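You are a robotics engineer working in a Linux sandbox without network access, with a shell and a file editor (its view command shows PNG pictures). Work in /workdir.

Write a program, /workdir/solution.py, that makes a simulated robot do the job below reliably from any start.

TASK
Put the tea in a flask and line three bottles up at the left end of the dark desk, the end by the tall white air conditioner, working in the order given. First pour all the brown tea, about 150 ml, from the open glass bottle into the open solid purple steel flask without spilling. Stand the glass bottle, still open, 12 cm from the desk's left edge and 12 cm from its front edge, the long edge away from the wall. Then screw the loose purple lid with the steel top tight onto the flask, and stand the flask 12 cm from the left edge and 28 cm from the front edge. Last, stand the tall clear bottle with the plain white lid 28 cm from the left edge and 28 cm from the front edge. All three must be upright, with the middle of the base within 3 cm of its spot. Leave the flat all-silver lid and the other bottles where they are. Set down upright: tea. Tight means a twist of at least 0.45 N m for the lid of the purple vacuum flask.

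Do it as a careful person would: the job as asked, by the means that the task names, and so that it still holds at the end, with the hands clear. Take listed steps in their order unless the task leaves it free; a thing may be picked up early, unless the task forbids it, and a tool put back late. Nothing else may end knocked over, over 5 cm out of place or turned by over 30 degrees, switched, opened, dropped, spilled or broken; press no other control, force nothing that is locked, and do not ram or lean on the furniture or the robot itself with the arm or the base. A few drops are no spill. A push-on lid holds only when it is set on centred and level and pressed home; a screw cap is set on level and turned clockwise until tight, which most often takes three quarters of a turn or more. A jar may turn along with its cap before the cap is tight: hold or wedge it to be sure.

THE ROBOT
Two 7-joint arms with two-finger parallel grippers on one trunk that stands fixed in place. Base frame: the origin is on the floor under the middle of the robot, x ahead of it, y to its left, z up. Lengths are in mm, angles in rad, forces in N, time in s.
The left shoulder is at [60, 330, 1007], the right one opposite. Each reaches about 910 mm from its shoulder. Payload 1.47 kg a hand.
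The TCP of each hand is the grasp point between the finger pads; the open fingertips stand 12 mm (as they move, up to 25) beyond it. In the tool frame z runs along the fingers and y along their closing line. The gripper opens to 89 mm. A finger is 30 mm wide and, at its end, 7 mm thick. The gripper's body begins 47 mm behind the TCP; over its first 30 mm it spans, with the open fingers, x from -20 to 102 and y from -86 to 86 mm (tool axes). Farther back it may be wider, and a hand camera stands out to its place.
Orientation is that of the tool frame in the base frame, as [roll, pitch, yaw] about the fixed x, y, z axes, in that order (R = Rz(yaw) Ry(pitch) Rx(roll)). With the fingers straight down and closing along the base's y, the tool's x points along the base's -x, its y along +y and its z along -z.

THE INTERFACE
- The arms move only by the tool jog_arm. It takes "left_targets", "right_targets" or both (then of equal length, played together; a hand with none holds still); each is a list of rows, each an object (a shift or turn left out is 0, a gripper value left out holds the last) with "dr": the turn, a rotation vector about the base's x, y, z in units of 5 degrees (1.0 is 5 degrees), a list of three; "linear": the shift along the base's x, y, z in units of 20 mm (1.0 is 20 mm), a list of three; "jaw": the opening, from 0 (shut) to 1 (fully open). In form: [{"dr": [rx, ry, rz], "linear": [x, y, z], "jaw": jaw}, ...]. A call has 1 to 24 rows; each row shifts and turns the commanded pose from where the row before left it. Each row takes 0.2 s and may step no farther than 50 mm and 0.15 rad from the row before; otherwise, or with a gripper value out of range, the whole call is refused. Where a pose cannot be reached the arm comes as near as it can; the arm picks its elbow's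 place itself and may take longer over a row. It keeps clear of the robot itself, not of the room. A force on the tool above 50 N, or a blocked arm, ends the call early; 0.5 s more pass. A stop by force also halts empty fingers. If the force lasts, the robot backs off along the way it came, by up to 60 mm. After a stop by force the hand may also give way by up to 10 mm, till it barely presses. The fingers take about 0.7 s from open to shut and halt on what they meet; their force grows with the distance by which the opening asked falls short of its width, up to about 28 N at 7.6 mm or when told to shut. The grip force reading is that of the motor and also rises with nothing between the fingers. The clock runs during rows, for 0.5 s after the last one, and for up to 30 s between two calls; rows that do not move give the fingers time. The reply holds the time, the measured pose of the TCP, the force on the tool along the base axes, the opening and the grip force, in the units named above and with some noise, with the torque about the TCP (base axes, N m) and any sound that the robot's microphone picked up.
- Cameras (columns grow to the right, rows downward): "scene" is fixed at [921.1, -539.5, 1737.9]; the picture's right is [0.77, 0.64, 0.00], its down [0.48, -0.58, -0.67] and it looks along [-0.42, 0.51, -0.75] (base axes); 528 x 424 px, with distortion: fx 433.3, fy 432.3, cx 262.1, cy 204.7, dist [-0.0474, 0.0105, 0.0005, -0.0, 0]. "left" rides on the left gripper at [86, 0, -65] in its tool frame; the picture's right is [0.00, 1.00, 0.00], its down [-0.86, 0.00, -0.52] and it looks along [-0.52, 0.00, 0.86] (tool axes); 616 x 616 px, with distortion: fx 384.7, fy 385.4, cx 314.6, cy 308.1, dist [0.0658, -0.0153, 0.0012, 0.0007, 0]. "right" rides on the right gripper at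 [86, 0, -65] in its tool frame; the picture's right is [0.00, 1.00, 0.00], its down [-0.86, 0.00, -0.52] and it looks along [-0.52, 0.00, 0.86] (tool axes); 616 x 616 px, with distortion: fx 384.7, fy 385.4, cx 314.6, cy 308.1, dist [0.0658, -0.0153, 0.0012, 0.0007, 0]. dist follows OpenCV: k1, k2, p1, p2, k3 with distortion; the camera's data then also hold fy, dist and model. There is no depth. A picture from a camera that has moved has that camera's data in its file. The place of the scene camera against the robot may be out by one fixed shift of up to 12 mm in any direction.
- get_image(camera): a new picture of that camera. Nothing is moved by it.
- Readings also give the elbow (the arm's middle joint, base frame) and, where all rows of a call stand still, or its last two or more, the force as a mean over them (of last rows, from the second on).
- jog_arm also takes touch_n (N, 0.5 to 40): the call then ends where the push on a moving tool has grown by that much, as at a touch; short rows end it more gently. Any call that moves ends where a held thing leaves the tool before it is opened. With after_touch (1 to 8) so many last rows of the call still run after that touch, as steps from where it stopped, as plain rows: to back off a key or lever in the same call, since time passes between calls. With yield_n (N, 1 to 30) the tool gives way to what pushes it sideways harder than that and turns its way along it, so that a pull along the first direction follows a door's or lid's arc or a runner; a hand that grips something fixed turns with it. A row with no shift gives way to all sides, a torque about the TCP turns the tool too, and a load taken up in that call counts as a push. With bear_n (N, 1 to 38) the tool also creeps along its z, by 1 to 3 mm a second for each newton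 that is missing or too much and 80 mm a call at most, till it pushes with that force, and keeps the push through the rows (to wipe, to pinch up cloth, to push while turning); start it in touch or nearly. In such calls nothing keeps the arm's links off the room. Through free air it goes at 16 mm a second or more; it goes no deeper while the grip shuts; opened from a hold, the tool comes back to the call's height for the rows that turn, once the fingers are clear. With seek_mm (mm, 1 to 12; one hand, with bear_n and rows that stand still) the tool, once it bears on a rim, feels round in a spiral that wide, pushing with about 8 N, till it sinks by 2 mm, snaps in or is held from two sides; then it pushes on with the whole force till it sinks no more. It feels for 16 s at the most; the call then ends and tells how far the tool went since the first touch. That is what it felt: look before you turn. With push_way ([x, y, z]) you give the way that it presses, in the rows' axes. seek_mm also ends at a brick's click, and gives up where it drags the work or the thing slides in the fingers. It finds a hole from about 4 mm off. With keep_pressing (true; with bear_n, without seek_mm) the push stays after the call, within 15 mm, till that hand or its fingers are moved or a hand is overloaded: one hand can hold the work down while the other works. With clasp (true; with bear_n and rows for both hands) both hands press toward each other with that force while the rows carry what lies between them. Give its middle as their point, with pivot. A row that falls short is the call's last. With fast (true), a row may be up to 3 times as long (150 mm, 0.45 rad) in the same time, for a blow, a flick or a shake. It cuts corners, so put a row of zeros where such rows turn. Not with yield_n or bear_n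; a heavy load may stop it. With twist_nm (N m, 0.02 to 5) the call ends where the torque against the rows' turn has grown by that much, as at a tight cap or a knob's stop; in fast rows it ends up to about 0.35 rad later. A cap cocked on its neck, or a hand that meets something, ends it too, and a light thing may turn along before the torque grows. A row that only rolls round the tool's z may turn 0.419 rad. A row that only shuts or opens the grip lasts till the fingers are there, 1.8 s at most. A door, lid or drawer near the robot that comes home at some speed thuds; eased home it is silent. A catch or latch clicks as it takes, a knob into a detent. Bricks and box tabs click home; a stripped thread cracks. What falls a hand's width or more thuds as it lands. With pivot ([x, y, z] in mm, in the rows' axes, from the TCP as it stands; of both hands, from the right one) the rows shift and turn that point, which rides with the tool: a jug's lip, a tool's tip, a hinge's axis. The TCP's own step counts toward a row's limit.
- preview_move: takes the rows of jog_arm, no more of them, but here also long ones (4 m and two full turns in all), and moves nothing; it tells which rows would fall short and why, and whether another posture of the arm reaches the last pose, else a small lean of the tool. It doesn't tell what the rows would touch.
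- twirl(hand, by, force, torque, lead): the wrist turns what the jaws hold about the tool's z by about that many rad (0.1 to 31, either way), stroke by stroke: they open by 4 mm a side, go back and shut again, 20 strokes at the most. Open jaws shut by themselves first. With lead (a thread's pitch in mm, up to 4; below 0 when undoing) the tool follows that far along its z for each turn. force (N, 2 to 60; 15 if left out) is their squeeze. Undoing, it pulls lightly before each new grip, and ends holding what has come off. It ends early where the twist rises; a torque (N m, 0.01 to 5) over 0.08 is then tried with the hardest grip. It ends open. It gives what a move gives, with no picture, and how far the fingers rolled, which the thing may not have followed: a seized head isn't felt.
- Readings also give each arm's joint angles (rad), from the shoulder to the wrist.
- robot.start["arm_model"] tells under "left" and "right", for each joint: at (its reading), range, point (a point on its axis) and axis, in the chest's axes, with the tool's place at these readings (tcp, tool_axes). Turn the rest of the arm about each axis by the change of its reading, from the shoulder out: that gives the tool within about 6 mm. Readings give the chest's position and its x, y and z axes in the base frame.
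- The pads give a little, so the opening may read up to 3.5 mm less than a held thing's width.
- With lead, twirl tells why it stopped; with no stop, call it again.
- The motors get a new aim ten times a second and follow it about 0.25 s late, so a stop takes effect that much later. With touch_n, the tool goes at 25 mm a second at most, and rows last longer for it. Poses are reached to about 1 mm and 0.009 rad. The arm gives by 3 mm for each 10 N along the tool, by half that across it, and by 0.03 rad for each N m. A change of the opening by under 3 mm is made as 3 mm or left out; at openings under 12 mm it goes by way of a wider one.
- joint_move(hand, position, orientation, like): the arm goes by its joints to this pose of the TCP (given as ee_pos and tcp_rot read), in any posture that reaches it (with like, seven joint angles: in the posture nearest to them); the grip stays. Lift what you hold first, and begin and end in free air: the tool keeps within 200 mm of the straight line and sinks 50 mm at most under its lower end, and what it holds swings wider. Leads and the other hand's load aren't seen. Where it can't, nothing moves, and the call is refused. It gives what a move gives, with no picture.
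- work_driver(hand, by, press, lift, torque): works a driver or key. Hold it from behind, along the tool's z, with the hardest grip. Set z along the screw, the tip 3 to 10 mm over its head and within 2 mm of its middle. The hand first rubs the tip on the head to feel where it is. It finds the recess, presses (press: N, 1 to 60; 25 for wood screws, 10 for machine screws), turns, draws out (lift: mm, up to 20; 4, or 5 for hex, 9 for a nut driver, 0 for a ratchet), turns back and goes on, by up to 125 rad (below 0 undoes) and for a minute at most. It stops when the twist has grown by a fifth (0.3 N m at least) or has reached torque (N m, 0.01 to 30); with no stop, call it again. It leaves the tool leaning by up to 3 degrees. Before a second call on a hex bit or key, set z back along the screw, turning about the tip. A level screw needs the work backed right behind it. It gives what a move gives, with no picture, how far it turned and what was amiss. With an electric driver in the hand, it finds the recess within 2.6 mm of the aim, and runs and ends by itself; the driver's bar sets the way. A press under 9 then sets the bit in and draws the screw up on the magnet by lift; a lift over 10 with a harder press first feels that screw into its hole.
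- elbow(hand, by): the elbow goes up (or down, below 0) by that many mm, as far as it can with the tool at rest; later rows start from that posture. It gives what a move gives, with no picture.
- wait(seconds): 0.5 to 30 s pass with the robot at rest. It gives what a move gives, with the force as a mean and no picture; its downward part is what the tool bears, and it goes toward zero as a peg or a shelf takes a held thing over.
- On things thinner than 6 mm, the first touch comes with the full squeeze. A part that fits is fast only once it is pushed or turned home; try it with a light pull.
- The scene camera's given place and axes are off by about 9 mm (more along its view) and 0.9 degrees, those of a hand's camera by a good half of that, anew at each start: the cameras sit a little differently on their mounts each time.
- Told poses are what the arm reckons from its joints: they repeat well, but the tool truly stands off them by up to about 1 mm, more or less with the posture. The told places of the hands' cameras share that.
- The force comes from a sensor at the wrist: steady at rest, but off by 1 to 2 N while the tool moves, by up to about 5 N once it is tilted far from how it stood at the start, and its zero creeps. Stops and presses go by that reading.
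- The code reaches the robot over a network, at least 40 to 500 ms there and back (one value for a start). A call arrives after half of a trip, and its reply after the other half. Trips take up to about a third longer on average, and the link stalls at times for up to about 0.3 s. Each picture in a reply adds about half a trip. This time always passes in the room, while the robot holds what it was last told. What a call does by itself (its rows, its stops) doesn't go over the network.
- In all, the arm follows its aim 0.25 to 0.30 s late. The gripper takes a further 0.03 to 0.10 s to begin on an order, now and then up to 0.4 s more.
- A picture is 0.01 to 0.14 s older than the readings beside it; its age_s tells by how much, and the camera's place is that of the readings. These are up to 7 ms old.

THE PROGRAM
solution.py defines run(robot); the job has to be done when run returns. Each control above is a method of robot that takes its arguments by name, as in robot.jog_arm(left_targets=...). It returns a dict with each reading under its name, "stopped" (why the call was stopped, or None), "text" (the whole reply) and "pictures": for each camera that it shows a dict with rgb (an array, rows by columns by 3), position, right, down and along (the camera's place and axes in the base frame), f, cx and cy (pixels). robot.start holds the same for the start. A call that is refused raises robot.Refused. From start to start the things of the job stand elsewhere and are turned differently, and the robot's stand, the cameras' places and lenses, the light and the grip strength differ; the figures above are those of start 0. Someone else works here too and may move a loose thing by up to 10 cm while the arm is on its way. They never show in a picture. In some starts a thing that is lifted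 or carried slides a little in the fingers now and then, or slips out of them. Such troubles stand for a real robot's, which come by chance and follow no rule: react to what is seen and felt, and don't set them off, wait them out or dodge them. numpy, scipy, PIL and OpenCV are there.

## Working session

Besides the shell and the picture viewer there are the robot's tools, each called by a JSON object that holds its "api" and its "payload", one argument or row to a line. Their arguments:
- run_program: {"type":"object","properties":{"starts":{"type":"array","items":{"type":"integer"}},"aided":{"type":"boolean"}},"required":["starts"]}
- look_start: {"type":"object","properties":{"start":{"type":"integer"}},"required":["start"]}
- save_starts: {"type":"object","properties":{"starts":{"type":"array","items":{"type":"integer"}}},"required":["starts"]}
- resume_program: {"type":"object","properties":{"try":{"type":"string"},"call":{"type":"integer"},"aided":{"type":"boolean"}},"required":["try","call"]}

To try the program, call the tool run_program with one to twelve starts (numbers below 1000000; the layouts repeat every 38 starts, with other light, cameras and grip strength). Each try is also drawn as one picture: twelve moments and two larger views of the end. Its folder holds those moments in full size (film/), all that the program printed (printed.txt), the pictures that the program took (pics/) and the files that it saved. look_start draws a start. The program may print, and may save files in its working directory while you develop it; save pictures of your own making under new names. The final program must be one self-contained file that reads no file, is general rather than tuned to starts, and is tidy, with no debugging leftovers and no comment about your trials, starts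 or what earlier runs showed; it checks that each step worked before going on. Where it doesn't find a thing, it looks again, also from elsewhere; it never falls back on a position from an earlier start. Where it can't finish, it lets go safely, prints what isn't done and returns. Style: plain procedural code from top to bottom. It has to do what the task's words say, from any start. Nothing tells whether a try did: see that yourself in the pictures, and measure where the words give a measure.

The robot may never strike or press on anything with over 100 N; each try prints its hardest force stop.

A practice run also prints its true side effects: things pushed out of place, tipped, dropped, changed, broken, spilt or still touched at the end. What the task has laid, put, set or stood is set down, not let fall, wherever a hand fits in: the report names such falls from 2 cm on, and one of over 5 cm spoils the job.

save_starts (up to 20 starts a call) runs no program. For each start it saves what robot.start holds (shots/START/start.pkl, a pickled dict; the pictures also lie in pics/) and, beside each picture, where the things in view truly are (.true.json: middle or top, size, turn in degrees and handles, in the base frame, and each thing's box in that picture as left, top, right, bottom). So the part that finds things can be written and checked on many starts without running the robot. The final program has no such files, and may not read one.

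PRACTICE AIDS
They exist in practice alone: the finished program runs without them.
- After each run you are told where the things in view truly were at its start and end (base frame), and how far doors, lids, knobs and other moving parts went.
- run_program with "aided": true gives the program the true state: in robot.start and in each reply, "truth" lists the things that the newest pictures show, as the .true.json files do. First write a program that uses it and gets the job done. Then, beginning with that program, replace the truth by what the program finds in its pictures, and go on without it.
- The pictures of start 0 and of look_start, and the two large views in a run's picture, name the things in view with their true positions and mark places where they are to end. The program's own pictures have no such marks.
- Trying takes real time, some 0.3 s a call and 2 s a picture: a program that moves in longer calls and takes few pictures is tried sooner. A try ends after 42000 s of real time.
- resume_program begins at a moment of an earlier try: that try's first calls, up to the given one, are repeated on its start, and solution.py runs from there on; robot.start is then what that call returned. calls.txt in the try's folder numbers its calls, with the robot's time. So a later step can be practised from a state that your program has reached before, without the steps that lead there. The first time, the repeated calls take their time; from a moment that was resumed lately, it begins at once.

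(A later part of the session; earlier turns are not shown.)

{"api": "run_program", "payload": {
  "starts": [11,12,13,14,15,16,17,18,20,21,22,23],
  "aided": true
}}

```text
start 11: the program ran to its end; ended at 51 s after 25 calls; force stops 0; side effects: none; picture: runs/011_start11/film.png
truly, at the start (base frame, mm): yellow glass tea bottle middle [575.0, -321.0, 956.0], turned 89.0 degrees; purple vacuum flask middle [552.0, -132.0, 977.0], turned -3.0 degrees; desk top [696.0, -350.0, 875.0], turned -90.0 degrees; clear bottle with the white lid middle [750.0, -100.0, 976.0], turned -90.0 degrees; lid of the purple vacuum flask middle [420.0, -130.0, 893.0], turned -90.0 degrees
truly, at the end (base frame, mm): yellow glass tea bottle middle [575.0, -321.0, 956.0], turned 89.0 degrees; purple vacuum flask middle [552.0, -132.0, 977.0], turned -3.0 degrees; desk top [696.0, -350.0, 875.0], turned -90.0 degrees; clear bottle with the white lid middle [750.0, -100.0, 976.0], turned -90.0 degrees; lid of the green water bottle middle [640.0, -439.0, 1077.0], turned -82.0 degrees; wrist strap of the green bottle middle [645.0, -475.0, 1013.0]; green water bottle middle [639.0, -434.0, 981.0], turned -82.0 degrees; wrist strap of the lilac bottle middle [668.0, -640.0, 1013.0]; lid of the yellow glass tea bottle middle [450.0, -450.0, 886.0], turned -90.0 degrees; loop of the white bottle middle [750.0, -149.0, 1040.0]; lilac water bottle middle [709.0, -632.0, 981.0], turned -168.0 degrees; lid of the clear bottle with the white lid middle [750.0, -105.0, 1053.0], turned -90.0 degrees; coral vacuum flask middle [833.0, -524.0, 977.0], turned -90.0 degrees

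start 12: the program ran to its end; ended at 47 s after 25 calls; force stops 0; side effects: none; picture: runs/011_start12/film.png
truly, at the start (base frame, mm): yellow glass tea bottle middle [589.0, -230.0, 956.0], turned 155.0 degrees; purple vacuum flask middle [574.0, -83.0, 977.0], turned -120.0 degrees; desk top [696.0, -350.0, 875.0], turned -90.0 degrees; clear bottle with the white lid middle [750.0, -100.0, 976.0], turned -90.0 degrees; lid of the purple vacuum flask middle [420.0, -130.0, 893.0], turned -90.0 degrees
truly, at the end (base frame, mm): yellow glass tea bottle middle [589.0, -230.0, 956.0], turned 155.0 degrees; purple vacuum flask middle [574.0, -83.0, 977.0], turned -120.0 degrees; desk top [696.0, -350.0, 875.0], turned -90.0 degrees; clear bottle with the white lid middle [750.0, -100.0, 976.0], turned -90.0 degrees; lid of the green water bottle middle [640.0, -439.0, 1077.0], turned -82.0 degrees; green water bottle middle [639.0, -434.0, 981.0], turned -82.0 degrees; lid of the lilac water bottle middle [704.0, -632.0, 1077.0], turned -168.0 degrees; wrist strap of the lilac bottle middle [669.0, -640.0, 1013.0]; lid of the yellow glass tea bottle middle [450.0, -450.0, 886.0], turned -90.0 degrees; lid of the coral vacuum flask middle [833.0, -524.0, 1077.0], turned -90.0 degrees; loop of the white bottle middle [750.0, -149.0, 1040.0]; lilac water bottle middle [709.0, -632.0, 981.0], turned -168.0 degrees; lid of the clear bottle with the white lid middle [750.0, -105.0, 1053.0], turned -90.0 degrees; yellow straw cap middle [515.0, -799.0, 1099.0], turned -156.0 degrees; lid of the lamb bottle middle [511.0, -801.0, 994.0], turned -156.0 degrees; coral vacuum flask middle [833.0, -524.0, 977.0], turned -90.0 degrees

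start 13: the program ran to its end; ended at 52 s after 25 calls; force stops 0; side effects: none; picture: runs/011_start13/film.png
truly, at the start (base frame, mm): yellow glass tea bottle middle [630.0, -234.0, 956.0], turned -21.0 degrees; purple vacuum flask middle [581.0, -83.0, 977.0], turned 17.0 degrees; desk top [746.0, -350.0, 875.0], turned -90.0 degrees; clear bottle with the white lid middle [800.0, -100.0, 976.0], turned -90.0 degrees; lid of the purple vacuum flask middle [470.0, -130.0, 893.0], turned -90.0 degrees
truly, at the end (base frame, mm): yellow glass tea bottle middle [630.0, -234.0, 956.0], turned -21.0 degrees; purple vacuum flask middle [581.0, -83.0, 977.0], turned 17.0 degrees; desk top [746.0, -350.0, 875.0], turned -90.0 degrees; clear bottle with the white lid middle [800.0, -100.0, 976.0], turned -90.0 degrees; lid of the green water bottle middle [690.0, -439.0, 1077.0], turned -82.0 degrees; wrist strap of the green bottle middle [695.0, -475.0, 1013.0]; green water bottle middle [689.0, -434.0, 981.0], turned -82.0 degrees; lid of the yellow glass tea bottle middle [500.0, -450.0, 886.0], turned -90.0 degrees; loop of the white bottle middle [800.0, -149.0, 1040.0]; lilac water bottle middle [759.0, -632.0, 981.0], turned -168.0 degrees; lid of the clear bottle with the white lid middle [800.0, -105.0, 1053.0], turned -90.0 degrees

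start 14: the program ran to its end; ended at 46 s after 25 calls; force stops 0; side effects: none; picture: runs/011_start14/film.png
truly, at the start (base frame, mm): yellow glass tea bottle middle [587.0, -269.0, 956.0], turned -21.0 degrees; purple vacuum flask middle [557.0, -60.0, 977.0], turned 26.0 degrees; desk top [696.0, -300.0, 875.0], turned -90.0 degrees; clear bottle with the white lid middle [750.0, -50.0, 976.0], turned -90.0 degrees; lid of the purple vacuum flask middle [420.0, -80.0, 893.0], turned -90.0 degrees
truly, at the end (base frame, mm): yellow glass tea bottle middle [587.0, -269.0, 956.0], turned -21.0 degrees; purple vacuum flask middle [557.0, -60.0, 977.0], turned 26.0 degrees; desk top [696.0, -300.0, 875.0], turned -90.0 degrees; clear bottle with the white lid middle [750.0, -50.0, 976.0], turned -90.0 degrees; lid of the green water bottle middle [640.0, -389.0, 1077.0], turned -82.0 degrees; wrist strap of the green bottle middle [645.0, -425.0, 1013.0]; green water bottle middle [639.0, -384.0, 981.0], turned -82.0 degrees; wrist strap of the lilac bottle middle [668.0, -590.0, 1013.0]; lid of the coral vacuum flask middle [833.0, -474.0, 1077.0], turned -90.0 degrees; lid of the yellow glass tea bottle middle [450.0, -400.0, 886.0], turned -90.0 degrees; yellow straw cap middle [515.0, -749.0, 1099.0], turned -156.0 degrees; lilac water bottle middle [709.0, -582.0, 981.0], turned -168.0 degrees; lid of the lamb bottle middle [511.0, -751.0, 994.0], turned -156.0 degrees; coral vacuum flask middle [833.0, -474.0, 977.0], turned -90.0 degrees; loop of the white bottle middle [750.0, -99.0, 1040.0]

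start 15: the program ran to its end; ended at 44 s after 25 calls; force stops 0; side effects: none; picture: runs/011_start15/film.png
truly, at the start (base frame, mm): yellow glass tea bottle middle [590.0, -320.0, 956.0], turned -90.0 degrees; purple vacuum flask middle [556.0, -169.0, 977.0], turned -31.0 degrees; desk top [696.0, -400.0, 875.0], turned -90.0 degrees; clear bottle with the white lid middle [750.0, -150.0, 976.0], turned -90.0 degrees; lid of the purple vacuum flask middle [420.0, -180.0, 893.0], turned -90.0 degrees
truly, at the end (base frame, mm): yellow glass tea bottle middle [590.0, -320.0, 956.0], turned -90.0 degrees; purple vacuum flask middle [556.0, -169.0, 977.0], turned -31.0 degrees; desk top [696.0, -400.0, 875.0], turned -90.0 degrees; clear bottle with the white lid middle [750.0, -150.0, 976.0], turned -90.0 degrees; lid of the green water bottle middle [640.0, -489.0, 1077.0], turned -82.0 degrees; wrist strap of the green bottle middle [645.0, -525.0, 1013.0]; green water bottle middle [639.0, -484.0, 981.0], turned -82.0 degrees; loop of the white bottle middle [750.0, -199.0, 1040.0]; lid of the clear bottle with the white lid middle [750.0, -155.0, 1053.0], turned -90.0 degrees; lid of the yellow glass tea bottle middle [450.0, -500.0, 886.0], turned -90.0 degrees; lid of the purple vacuum flask middle [420.0, -180.0, 893.0], turned -90.0 degrees; lilac water bottle middle [709.0, -682.0, 981.0], turned -168.0 degrees

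start 16: the program ran to its end; ended at 211 s after 77 calls; force stops 0; side effects: none; picture: runs/011_start16/film.png
truly, at the start (base frame, mm): yellow glass tea bottle middle [598.0, -259.0, 956.0], turned -166.0 degrees; purple vacuum flask middle [534.0, -71.0, 977.0], turned 133.0 degrees; clear bottle with the white lid middle [750.0, -50.0, 976.0], turned -90.0 degrees; lid of the purple vacuum flask middle [420.0, -80.0, 893.0], turned -90.0 degrees
truly, at the end (base frame, mm): yellow glass tea bottle middle [598.0, -259.0, 956.0], turned -166.0 degrees; purple vacuum flask middle [534.0, -71.0, 977.0], turned 133.0 degrees; clear bottle with the white lid middle [750.0, -50.0, 976.0], turned -90.0 degrees; yellow straw cap middle [515.0, -749.0, 1099.0], turned -156.0 degrees; lid of the lamb bottle middle [511.0, -751.0, 994.0], turned -156.0 degrees; lid of the green water bottle middle [640.0, -389.0, 1077.0], turned -82.0 degrees; strap of the lamb bottle middle [461.0, -773.0, 982.0]; lid of the lilac water bottle middle [704.0, -583.0, 1077.0], turned -168.0 degrees; wrist strap of the lilac bottle middle [668.0, -590.0, 1013.0]; lid of the yellow glass tea bottle middle [450.0, -400.0, 886.0], turned -90.0 degrees
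Not done: pour the tea, stand the glass bottle, close the flask, stand the flask, stand the clear bottle, check the three spots. Reason: the things and the desk's edges could not all be found.

start 17: the program ran to its end; ended at 52 s after 25 calls; force stops 0; side effects: none; picture: runs/011_start17/film.png
truly, at the start (base frame, mm): yellow glass tea bottle middle [593.0, -243.0, 956.0], turned -63.0 degrees; purple vacuum flask middle [538.0, -64.0, 977.0], turned -4.0 degrees; clear bottle with the white lid middle [750.0, -50.0, 976.0], turned -90.0 degrees; lid of the purple vacuum flask middle [420.0, -80.0, 893.0], turned -90.0 degrees
truly, at the end (base frame, mm): yellow glass tea bottle middle [593.0, -243.0, 956.0], turned -63.0 degrees; purple vacuum flask middle [538.0, -64.0, 977.0], turned -4.0 degrees; desk top [696.0, -300.0, 875.0], turned -90.0 degrees; clear bottle with the white lid middle [750.0, -50.0, 976.0], turned -90.0 degrees; lid of the green water bottle middle [640.0, -389.0, 1077.0], turned -82.0 degrees; wrist strap of the green bottle middle [645.0, -425.0, 1013.0]; lid of the lilac water bottle middle [704.0, -583.0, 1077.0], turned -168.0 degrees; green water bottle middle [639.0, -384.0, 981.0], turned -82.0 degrees; wrist strap of the lilac bottle middle [668.0, -590.0, 1013.0]; lid of the coral vacuum flask middle [833.0, -474.0, 1077.0], turned -90.0 degrees; lid of the yellow glass tea bottle middle [450.0, -400.0, 886.0], turned -90.0 degrees; yellow straw cap middle [515.0, -749.0, 1099.0], turned -156.0 degrees; lilac water bottle middle [709.0, -582.0, 981.0], turned -168.0 degrees; lid of the lamb bottle middle [511.0, -751.0, 994.0], turned -156.0 degrees; coral vacuum flask middle [833.0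, -474.0, 977.0], turned -90.0 degrees; loop of the white bottle middle [750.0, -99.0, 1040.0]

start 18: the program ran to its end; ended at 109 s after 51 calls; force stops 0; side effects: none; picture: runs/011_start18/film.png
truly, at the start (base frame, mm): yellow glass tea bottle middle [624.0, -231.0, 956.0], turned 149.0 degrees; purple vacuum flask middle [594.0, -117.0, 977.0], turned -30.0 degrees; desk top [746.0, -350.0, 875.0], turned -90.0 degrees; clear bottle with the white lid middle [800.0, -100.0, 976.0], turned -90.0 degrees; lid of the purple vacuum flask middle [470.0, -130.0, 893.0], turned -90.0 degrees
truly, at the end (base frame, mm): yellow glass tea bottle middle [624.0, -231.0, 956.0], turned 149.0 degrees; purple vacuum flask middle [594.0, -117.0, 977.0], turned -30.0 degrees; desk top [746.0, -350.0, 875.0], turned -90.0 degrees; clear bottle with the white lid middle [800.0, -100.0, 976.0], turned -90.0 degrees; lid of the green water bottle middle [690.0, -439.0, 1077.0], turned -82.0 degrees; wrist strap of the green bottle middle [695.0, -475.0, 1013.0]; green water bottle middle [689.0, -434.0, 981.0], turned -82.0 degrees; lid of the yellow glass tea bottle middle [500.0, -450.0, 886.0], turned -90.0 degrees; lilac water bottle middle [759.0, -632.0, 981.0], turned -168.0 degrees; loop of the white bottle middle [800.0, -149.0, 1040.0]; lid of the clear bottle with the white lid middle [800.0, -105.0, 1053.0], turned -90.0 degrees
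9 face><genexpr>>swing_to joint_move REFUSED it found no way there; nothing moved

start 20: the program ran to its end; ended at 173 s after 76 calls; force stops 0; side effects: none; picture: runs/011_start20/film.png
truly, at the start (base frame, mm): yellow glass tea bottle middle [642.0, -324.0, 956.0], turned -5.0 degrees; purple vacuum flask middle [616.0, -73.0, 977.0], turned 132.0 degrees; desk top [746.0, -350.0, 875.0], turned -90.0 degrees; clear bottle with the white lid middle [800.0, -100.0, 976.0], turned -90.0 degrees
truly, at the end (base frame, mm): yellow glass tea bottle middle [642.0, -324.0, 956.0], turned -5.0 degrees; purple vacuum flask middle [616.0, -73.0, 977.0], turned 132.0 degrees; clear bottle with the white lid middle [800.0, -100.0, 976.0], turned -90.0 degrees; lid of the green water bottle middle [690.0, -439.0, 1077.0], turned -82.0 degrees; wrist strap of the green bottle middle [695.0, -475.0, 1013.0]; green water bottle middle [689.0, -434.0, 981.0], turned -82.0 degrees; lid of the yellow glass tea bottle middle [500.0, -450.0, 886.0], turned -90.0 degrees; lid of the purple vacuum flask middle [470.0, -130.0, 893.0], turned -90.0 degrees; lid of the lilac water bottle middle [754.0, -633.0, 1077.0], turned -168.0 degrees; loop of the white bottle middle [800.0, -149.0, 1040.0]; lid of the clear bottle with the white lid middle [800.0, -105.0, 1053.0], turned -90.0 degrees; wrist strap of the lilac bottle middle [718.0, -640.0, 1013.0]
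9 face><genexpr>>swing_to joint_move REFUSED it found no way there; nothing moved

start 21: the program ran to its end; ended at 46 s after 25 calls; force stops 0; side effects: none; picture: runs/011_start21/film.png
truly, at the start (base frame, mm): yellow glass tea bottle middle [602.0, -271.0, 956.0], turned -65.0 degrees; purple vacuum flask middle [560.0, -126.0, 977.0], turned 12.0 degrees; desk top [696.0, -400.0, 875.0], turned -90.0 degrees; clear bottle with the white lid middle [750.0, -150.0, 976.0], turned -90.0 degrees; lid of the purple vacuum flask middle [420.0, -180.0, 893.0], turned -90.0 degrees
truly, at the end (base frame, mm): yellow glass tea bottle middle [602.0, -271.0, 956.0], turned -65.0 degrees; purple vacuum flask middle [560.0, -126.0, 977.0], turned 12.0 degrees; desk top [696.0, -400.0, 875.0], turned -90.0 degrees; clear bottle with the white lid middle [750.0, -150.0, 976.0], turned -90.0 degrees; lid of the green water bottle middle [640.0, -489.0, 1077.0], turned -82.0 degrees; green water bottle middle [639.0, -484.0, 981.0], turned -82.0 degrees; loop of the white bottle middle [750.0, -199.0, 1040.0]; lid of the clear bottle with the white lid middle [750.0, -155.0, 1053.0], turned -90.0 degrees; lid of the yellow glass tea bottle middle [450.0, -500.0, 886.0], turned -90.0 degrees; lid of the purple vacuum flask middle [420.0, -180.0, 893.0], turned -90.0 degrees; lilac water bottle middle [709.0, -682.0, 981.0], turned -168.0 degrees

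start 22: the program ran to its end; ended at 49 s after 25 calls; force stops 0; side effects: none; picture: runs/011_start22/film.png
truly, at the start (base frame, mm): yellow glass tea bottle middle [593.0, -317.0, 956.0], turned -108.0 degrees; purple vacuum flask middle [558.0, -125.0, 977.0], turned -45.0 degrees; desk top [696.0, -350.0, 875.0], turned -90.0 degrees; clear bottle with the white lid middle [750.0, -100.0, 976.0], turned -90.0 degrees; lid of the purple vacuum flask middle [420.0, -130.0, 893.0], turned -90.0 degrees
truly, at the end (base frame, mm): yellow glass tea bottle middle [593.0, -317.0, 956.0], turned -108.0 degrees; purple vacuum flask middle [558.0, -125.0, 977.0], turned -45.0 degrees; desk top [696.0, -350.0, 875.0], turned -90.0 degrees; clear bottle with the white lid middle [750.0, -100.0, 976.0], turned -90.0 degrees; lid of the green water bottle middle [640.0, -439.0, 1077.0], turned -82.0 degrees; wrist strap of the green bottle middle [645.0, -475.0, 1013.0]; green water bottle middle [639.0, -434.0, 981.0], turned -82.0 degrees; wrist strap of the lilac bottle middle [669.0, -640.0, 1013.0]; lid of the yellow glass tea bottle middle [450.0, -450.0, 886.0], turned -90.0 degrees; loop of the white bottle middle [750.0, -149.0, 1040.0]; lilac water bottle middle [709.0, -632.0, 981.0], turned -168.0 degrees; lid of the clear bottle with the white lid middle [750.0, -105.0, 1053.0], turned -90.0 degrees; coral vacuum flask middle [833.0, -524.0, 977.0], turned -90.0 degrees

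start 23: the program ran to its end; ended at 45 s after 25 calls; force stops 0; side effects: none; picture: runs/011_start23/film.png
truly, at the start (base frame, mm): yellow glass tea bottle middle [553.0, -231.0, 956.0], turned 108.0 degrees; purple vacuum flask middle [506.0, -120.0, 977.0], turned 160.0 degrees; desk top [646.0, -400.0, 875.0], turned -90.0 degrees; clear bottle with the white lid middle [700.0, -150.0, 976.0], turned -90.0 degrees; lid of the purple vacuum flask middle [370.0, -180.0, 893.0], turned -90.0 degrees
truly, at the end (base frame, mm): yellow glass tea bottle middle [553.0, -231.0, 956.0], turned 108.0 degrees; purple vacuum flask middle [506.0, -120.0, 977.0], turned 160.0 degrees; desk top [646.0, -400.0, 875.0], turned -90.0 degrees; clear bottle with the white lid middle [700.0, -150.0, 976.0], turned -90.0 degrees; lid of the green water bottle middle [590.0, -489.0, 1077.0], turned -82.0 degrees; green water bottle middle [589.0, -484.0, 981.0], turned -82.0 degrees; loop of the white bottle middle [700.0, -199.0, 1040.0]; lid of the clear bottle with the white lid middle [700.0, -155.0, 1053.0], turned -90.0 degrees; lid of the yellow glass tea bottle middle [400.0, -500.0, 886.0], turned -90.0 degrees; lilac water bottle middle [659.0, -682.0, 981.0], turned -168.0 degrees; coral vacuum flask middle [783.0, -574.0, 977.0], turned -90.0 degrees; lid of the purple vacuum flask middle [370.0, -180.0, 893.0], turned -90.0 degrees
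truly, parts that move: catch button of the pink jug slides from 0 (shut) to 3 (open) mm: -0 at the start, -0 to -0 on the way, -0 at the end; flip cover of the pink jug turns from 0 (shut) to 125 (open) degrees: 0.2 at the start, 0.2 to 0.2 on the way, 0.2 at the end
```

```bash
cd /workdir; ls dev dev/p runs | head -100; wc -l dev/p/*; cat dev/mk.sh; cat dev/p/0head.py dev/p/1see.py
```

```text
dev:
a1.py
all.sh
base.py
c.txt
cal.pkl
diag.py
ds.py
ev.pkl
ev.py
ev2.py
ev3.py
ev4.py
ev5.py
fake.py
g1.py
g2.py
geo.py
geo2.py
geo3.py
iktest.py
j.txt
kin.py
left_0.png
left_1.png
left_2.png
left_3.png
m2.py
mk.sh
mont.py
obs.pkl
off1.py
ov.py
p
p_aided
post.py
right_0.png
right_1.png
right_2.png
right_3.png
scan1.py
scan2.py
scene_0.png
scene_1.png
scene_2.png
scene_3.png
sol.py
summ.py
t1.txt
tune.py
v1.py
v2.py
var.py
vk.py
z.png
z1.png

dev/p:
0head.py
1eye.py
1see.py
1see_aided.py
2plan.py
3job.py
9hooks.py

runs:
003_start0
004_start0
005_start0
006_start0
007_start0
007_start19
007_start2
007_start3
007_start4
007_start6
008_start0
008_start19
009_start19
010_start1
010_start10
010_start2
010_start4
010_start5
010_start6
010_start7
010_start8
011_start11
011_start12
011_start13
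011_start14
011_start15
011_start16
011_start17
011_start18
011_start20
011_start21
011_start22
011_start23
   92 dev/p/0head.py
  148 dev/p/1eye.py
  216 dev/p/1see.py
   32 dev/p/1see_aided.py
  216 dev/p/2plan.py
  363 dev/p/3job.py
   80 dev/p/9hooks.py
 1147 total
#!/bin/bash
# mk.sh aided|dev|final
cd /workdir/dev/p
case $1 in
 aided) cat 0head.py 1see_aided.py 2plan.py 3job.py 9hooks.py > /workdir/solution.py;;
 dev) cat 0head.py 2plan.py 1see.py 3job.py 9hooks.py > /workdir/solution.py;;
 final) cat 0head.py 2plan.py 1see.py 3job.py > /workdir/solution.py;;
esac
cp /workdir/solution.py /workdir/dev/sol.py
"""Pour the tea into the flask, close the flask, and line three bottles up at the desk's left end.

Lengths are in mm and angles in rad. A pose is a pair (position, rotation matrix) in the base frame.
The place of a thing is the middle of its base.
"""
import cv2
import numpy as np
from scipy.optimize import least_squares
from scipy.spatial.transform import Rotation

UP = np.array([0., 0., 1.])
DESK = 875.       # height of the desk top
HOVER = 330.      # height over the desk at which a hand passes over every bottle
OVER = 240.       # height at which a carried thing passes over every bottle
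OTHER = {'left': 'right', 'right': 'left'}
SIDE = {'left': 1, 'right': -1}

# Radius and height of the things.
SIZE = {'jar': (39, 162), 'flask': (35, 204), 'lid': (35, 36), 'closed flask': (35, 220),
        'clear bottle': (48, 228), 'green bottle': (42, 219)}
# How a thing is held: height of the TCP, how far it stays short of the axis, downward pitch of the fingers,
# and the width between them.
GRASP = {'jar': (95, 8, .4, 77), 'flask': (75, 8, .17, 68), 'lid': (25, 0, np.pi / 2, 68),
         'closed flask': (194, 3, .85, 68), 'clear bottle': (92, 7, .1, 77)}
# Distances of the spots from the desk's front edge and left edge.
SPOT = {'jar': (120, 120), 'closed flask': (280, 120), 'clear bottle': (280, 280)}

robot = None
random = np.random.default_rng(0)
now = {}          # the latest readings
at = {}           # where each thing stands
desk = {}         # the desk's front left corner, and the directions 'back' and 'right' along its edges
held = {}         # what each hand holds


# ---------------------------------------------------------------- geometry

def turn(axis, angle):
    return Rotation.from_rotvec(np.asarray(axis, float) * np.asarray(angle, float)[..., None]).as_matrix()


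def turn_between(a, b):
    return Rotation.from_matrix(b @ np.swapaxes(a, -1, -2)).as_rotvec()


def apply(matrix, vector):
    return (matrix @ np.asarray(vector, float)[..., None])[..., 0]


def heading(yaw):
    return np.stack([np.cos(yaw), np.sin(yaw), np.zeros_like(yaw)], -1)


def aim(yaw, pitch):
    """Tool axes with the fingers along the heading, pitched down, closing level, the camera on top."""
    return turn(UP, yaw) @ turn([0, 1, 0], pitch) @ np.array([[0, 0, 1.], [0, -1, 0], [1, 0, 0]])


def above(point, height):
    return point * [1, 1, 0] + (DESK + height) * UP


def apart(a, b):
    return np.linalg.norm((a - b)[:2])


def shoulder(hand):
    return np.array([60., 330. * SIDE[hand], 1007.])


def bearing(hand, point):
    x, y, _ = point - shoulder(hand)
    return np.arctan2(y, x)


def standing(*but):
    """The names of the things that no hand holds."""
    return [name for name in at if name not in but and name not in held.values()]


def is_free(places, name):
    """Whether there is room for the thing at each of the places."""
    free = np.ones(len(places), bool)
    for other in standing(name):
        free &= np.linalg.norm(places - at[other], axis=1) > 64
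    return free


def on_desk(from_front, from_left):
    return desk['corner'] + from_front * desk['back'] + from_left * desk['right']


# ---------------------------------------------------------------- seeing

# Weights of the logarithms of red, green and blue, scaled so that a clear edge is a step of about 1.
COLOURS = {'light': (1.3, 1.3, 1.3), 'purple': (2, -6, 4), 'red': (12, -4, -4), 'yellow': (8, 2, -9),
           'green': (-2, 4, -2)}
# The edges of each thing, as a camera sees them: the whole of a circle, its near or its far arc, or the two sides
# of a wall. Each has a radius, a height, a colour, and the way (outward, upward) to where that colour is stronger.
LID_EDGES = [('whole', 29.8, 36.5, 'light', (-1, 0)), ('whole', 32, 36, 'purple', (1, 0)),
             ('far', 35, 35, 'purple', (-1, 0))]
WALL_EDGES = [('near', 34.5, 1, 'purple', (-1, 1)), ('sides', 34.5, (10, 160), 'purple', (-1, 0))]
EDGES = {
    'jar': [('whole', 32.2, 161.5, 'red', (1, 0)), ('whole', 29.7, 161.5, 'yellow', (-1, 0))],
    'flask': [('whole', 25.7, 203.7, 'light', (1, 0)), ('near', 33.5, 177, 'purple', (1, -1))] + WALL_EDGES,
    'steel top': LID_EDGES[:1],
    'lid': LID_EDGES + WALL_EDGES[:1],
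    'closed flask': [(part, radius, height + 184, *rest) for part, radius, height, *rest in LID_EDGES] + WALL_EDGES,
    'clear bottle': [('far', 40.5, 226, 'light', (-1, 0)), ('sides', 40.7, (182, 222), 'light', (-1, 0)),
                     ('near', 40.5, 178, 'light', (-1, 1)), ('sides', 38, (5, 50), 'light', (-1, 0)),
                     ('near', 38, 2, 'light', (-1, 1))],
    'green bottle': [('far', 31, 216, 'green', (-1, 0)), ('sides', 31.5, (185, 213), 'green', (-1, 0)),
                     ('near', 31.5, 180, 'green', (-1, 1))]}
FAINT, SURE = .24, .36   # scores that show a thing where it is expected, and anywhere

mount = {hand: np.zeros(6) for hand in SIDE}   # how each camera is shifted and turned from its given place


def view_of(hand, picture):
    """A picture without distortion, as one layer for each colour, with the camera's given place."""
    lens = np.array([[picture['f'], 0, picture['cx']], [0, picture['fy'], picture['cy']], [0, 0, 1]])
    image = np.log(cv2.GaussianBlur(np.float32(picture['rgb']), (0, 0), .8) + 15)
    maps = cv2.initUndistortRectifyMap(lens, np.array(picture['dist'], float), None, lens, image.shape[1::-1],
                                       cv2.CV_32FC1)
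    image = cv2.remap(image, *maps, cv2.INTER_LINEAR, borderValue=[np.nan] * 3)
    view = {colour: image @ np.float32(weights) for colour, weights in COLOURS.items()}
    vivid = cv2.dilate(np.uint8((view['purple'] > 2.5) | (view['green'] > 2.5)), np.ones((3, 3))) > 0
    view['red'][vivid] = view['yellow'][vivid] = np.nan   # the glass is never vividly purple or green
    return dict(view, hand=hand, lens=lens, position=np.array(picture['position'], float),
                axes=np.array([picture['right'], picture['down'], picture['along']]).T)


def take_view(hand):
    return view_of(hand, robot.get_image(camera=hand)['pictures'][hand])


def camera(view):
    """The camera's true place and axes."""
    shift, tilt = mount[view['hand']].reshape(2, 3)
    return view['position'] + view['axes'] @ shift, view['axes'] @ turn(tilt, 1 / 300)


def project(view, x, y, z):
    position, axes = camera(view)
    x, y, z = x - position[0].item(), y - position[1].item(), z - position[2].item()
    column, row, depth = (a * x + b * y + c * z for a, b, c in (view['lens'] @ axes.T).tolist())
    return column / np.maximum(depth, 1), row / np.maximum(depth, 1)


def sample(view, colour, x, y, z):
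    """The colour at a table of points; NaN outside the picture."""
    column, row = (np.float32(np.clip(pixel, -9, 9999)) for pixel in project(view, x, y, z))
    return cv2.remap(view[colour], column, row, cv2.INTER_LINEAR, borderValue=np.nan)


def match(view, name, places, slack):
    """How well the picture shows the thing's edges at each of the places, give or take slack: from -1 to 1."""
    if len(places) > 1000:
        return np.concatenate([match(view, name, part, slack) for part in np.array_split(places, 2)])
    x, y, z = np.float32(places.T[..., None])
    dx, dy, dz = np.float32((camera(view)[0] - places).T[..., None])
    along = np.linspace(-1, 1, 16 if slack > 2 else 32, dtype=np.float32)
    total, count = 0, 0
    for part, radius, heights, colour, (outward, upward) in EDGES[name]:
        side = np.arccos(radius / np.maximum(np.hypot(dx, dy), radius))
        angle = np.arctan2(dy, dx) + {'whole': 3 * along, 'near': side * along, 'far': np.pi + (3 - side) * along,
                                      'sides': side * np.sign(along)}[part]
        cos, sin = np.cos(angle), np.sin(angle)
        height = np.float32(np.interp(np.abs(along), (0, 1), np.resize(heights, 2)))
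        gap = np.maximum(slack, np.sqrt(dx ** 2 + dy ** 2 + (dz - height.mean()) ** 2) / 300)
        more, less = (sample(view, colour, x + (radius + outward * by) * cos, y + (radius + outward * by) * sin,
                             z + height + upward * by) for by in (gap, -gap))
        weight = np.isfinite(more - less) * (np.minimum(side, 1) if part in ('near', 'sides') else 1)
        total += (weight * np.nan_to_num((more - less) / (1 + np.abs(more - less)))).mean(1)
        count += weight.mean(1)
    return total / np.maximum(count, 1.5)


def grid(middle, reach, step, rise=0):
    level, upright = (np.arange(-round(r / step), round(r / step) + 1) * step for r in (reach, rise))
    return middle + np.stack(np.meshgrid(level, level, upright), -1).reshape(-1, 3)


def locate(view, name, place, reach, rise=0):
    """The best match within reach of the place, and within rise of its height. Returns it and its score."""
    for step in (2, .7, .2):
        places = grid(place, reach, step, rise)
        scores = match(view, name, places, .7 * step) * is_free(places, name)
        place, reach, rise = places[scores.argmax()], 2 * step, min(rise, 2 * step)
    return place, scores.max()


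def top_pixel(view, name, place):
    return np.array(project(view, *(place + SIZE[name][1] * UP)))


def in_sight(view, name):
    return np.all(np.abs(top_pixel(view, name, at[name]) - view['lens'][:2, 2]) < .9 * view['lens'][:2, 2])


def track(view, name, reach):
    """Note the thing's place if the view shows it within reach of where it was. Returns whether it does."""
    place, score = locate(view, name, at[name], reach)
    if score > (FAINT if apart(place, at[name]) < 10 else SURE):
        at[name] = place
        return True
    return False


def look(hand, name, reach=10):
    """Track the thing in a new picture, and any other that has left its place."""
    view = take_view(hand)
    for other in standing(name):
        if in_sight(view, other) and locate(view, other, at[other], 8)[1] < FAINT / 2:
            track(view, other, 110)
    return track(view, name, reach)


def find(hand, name):
    """Look for a thing round its last place, then farther off and from other sides."""
    if look(hand, name, 110):
        return
    for aside, distance in ((0, 120), (.8, 200), (-.8, 200), (0, 20)):
        if face(hand, at[name], bearing(hand, at[name]) + aside, distance) and look(hand, name, 320):
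            return
    raise RuntimeError(f'the {name} is not to be seen standing on the desk')


# ---------------------------------------------------------------- the survey

AHEAD = np.array([600., -150., DESK])   # the middle of the part of the desk that is searched
# Where each hand looks, from AHEAD, and at what yaw.
ROUND = {'left': [((-40, 20, 0), -.1), ((-40, -50, 0), -1.2), ((-120, 400, 0), 0.)],
         'right': [((-40, 20, 0), 1.2), ((-40, 20, 0), -.2), ((0, -190, 0), 0.), ((0, -160, 0), .9)]}


def vote(views, name):
    """The place on which most of the views agree, even if the cameras are a little off."""
    step = 2.5 if name == 'jar' else 4
    places = grid(AHEAD, 400, step)
    across, near = round(len(places) ** .5), np.ones((round(18 / step),) * 2)
    votes = sum(cv2.dilate(np.maximum(match(view, name, places, .6 * step), 0).reshape(across, -1) ** 2, near)
                for view in views)
    return places[(cv2.blur(votes, (3, 3)).ravel() * is_free(places, name)).argmax()]


def calibrate(views):
    """Correct the cameras' mounts and the things' places till all views agree. Returns the things seen twice."""
    def misfit(numbers):
        mount['left'], mount['right'] = numbers[:12].reshape(2, 6)
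        at.update(zip(at, np.c_[numbers[12:].reshape(-1, 2), np.full(len(at), DESK)]))
        errors = [top_pixel(view, name, at[name]) - pixel for view, name, pixel in sightings]
        return np.concatenate(errors + [numbers[:12] / np.tile([5, 5, 8, 3, 3, 3], 2), (numbers - guess) / 100])

    for reach in (22, 6, 4):
        found = [(view, name, *locate(view, name, at[name], reach))
                 for view in views for name in at if in_sight(view, name)]
        sightings = [(view, name, top_pixel(view, name, place)) for view, name, place, score in found if score > .3]
        guess = np.concatenate([mount['left'], mount['right']] + [place[:2] for place in at.values()])
        misfit(least_squares(misfit, guess, loss='soft_l1').x)
    return [name for name in at if sum(name == seen for _, seen, _ in sightings) > 1]


def desk_edge(views, yaw, along):
    """The straight edge at desk height that faces about that way: its score, its normal and its offset."""
    offsets, edges = np.arange(30., 750, 1.5), []
    for normal in heading(yaw + np.linspace(-.1, .1, 41)):
        points = AHEAD + offsets[:, None, None] * normal + along[:, None] * np.cross(UP, normal)
        score = 0
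        for view in views:
            layers = np.array([sample(view, colour, *points.transpose(2, 0, 1)) for colour in COLOURS])
            step = np.nansum((layers[:, 4:] - layers[:, :-4]) ** 2, 0)
            score += (step / (2 + step)).mean(1)
        edges.append((score.max(), normal, AHEAD @ normal + offsets[score.argmax() + 2]))
    return max(edges, key=lambda edge: edge[0])


def find_desk(views):
    """Find the desk's front edge and left edge. Returns whether both are clear and square to each other."""
    front_score, front, front_offset = desk_edge(views, np.pi, np.linspace(-400, 400, 80))
    left_score, left, left_offset = desk_edge(views, np.pi / 2, np.linspace(-400, 200, 60))
    if min(front_score, left_score) > 1.2 and abs(front @ left) < .04:
        desk.update(corner=np.linalg.solve([front, left, UP], [front_offset, left_offset, DESK]),
                    back=-front, right=-left)
    return bool(desk)


def survey():
    """Look round with both hands' cameras, and find the things and the desk's corner."""
    views = [view_of(hand, robot.start['pictures'][hand]) for hand in SIDE]
    names = ['flask', 'lid', 'clear bottle', 'jar', 'green bottle']
    for aside in (0, .4, -.4):
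        for hand in SIDE:
            park(OTHER[hand])
            for offset, yaw in ROUND[hand]:
                if face(hand, AHEAD + offset, yaw + aside):
                    views.append(take_view(hand))
        at.clear()
        for name in names:
            at[name] = vote(views, name)
        seen = calibrate(views)
        if 'green bottle' not in seen:   # it only has to be kept clear of
            del at['green bottle']
        if set(at) == set(seen) and find_desk(views):
            return
    raise RuntimeError("the things and the desk's edges could not all be found")
```

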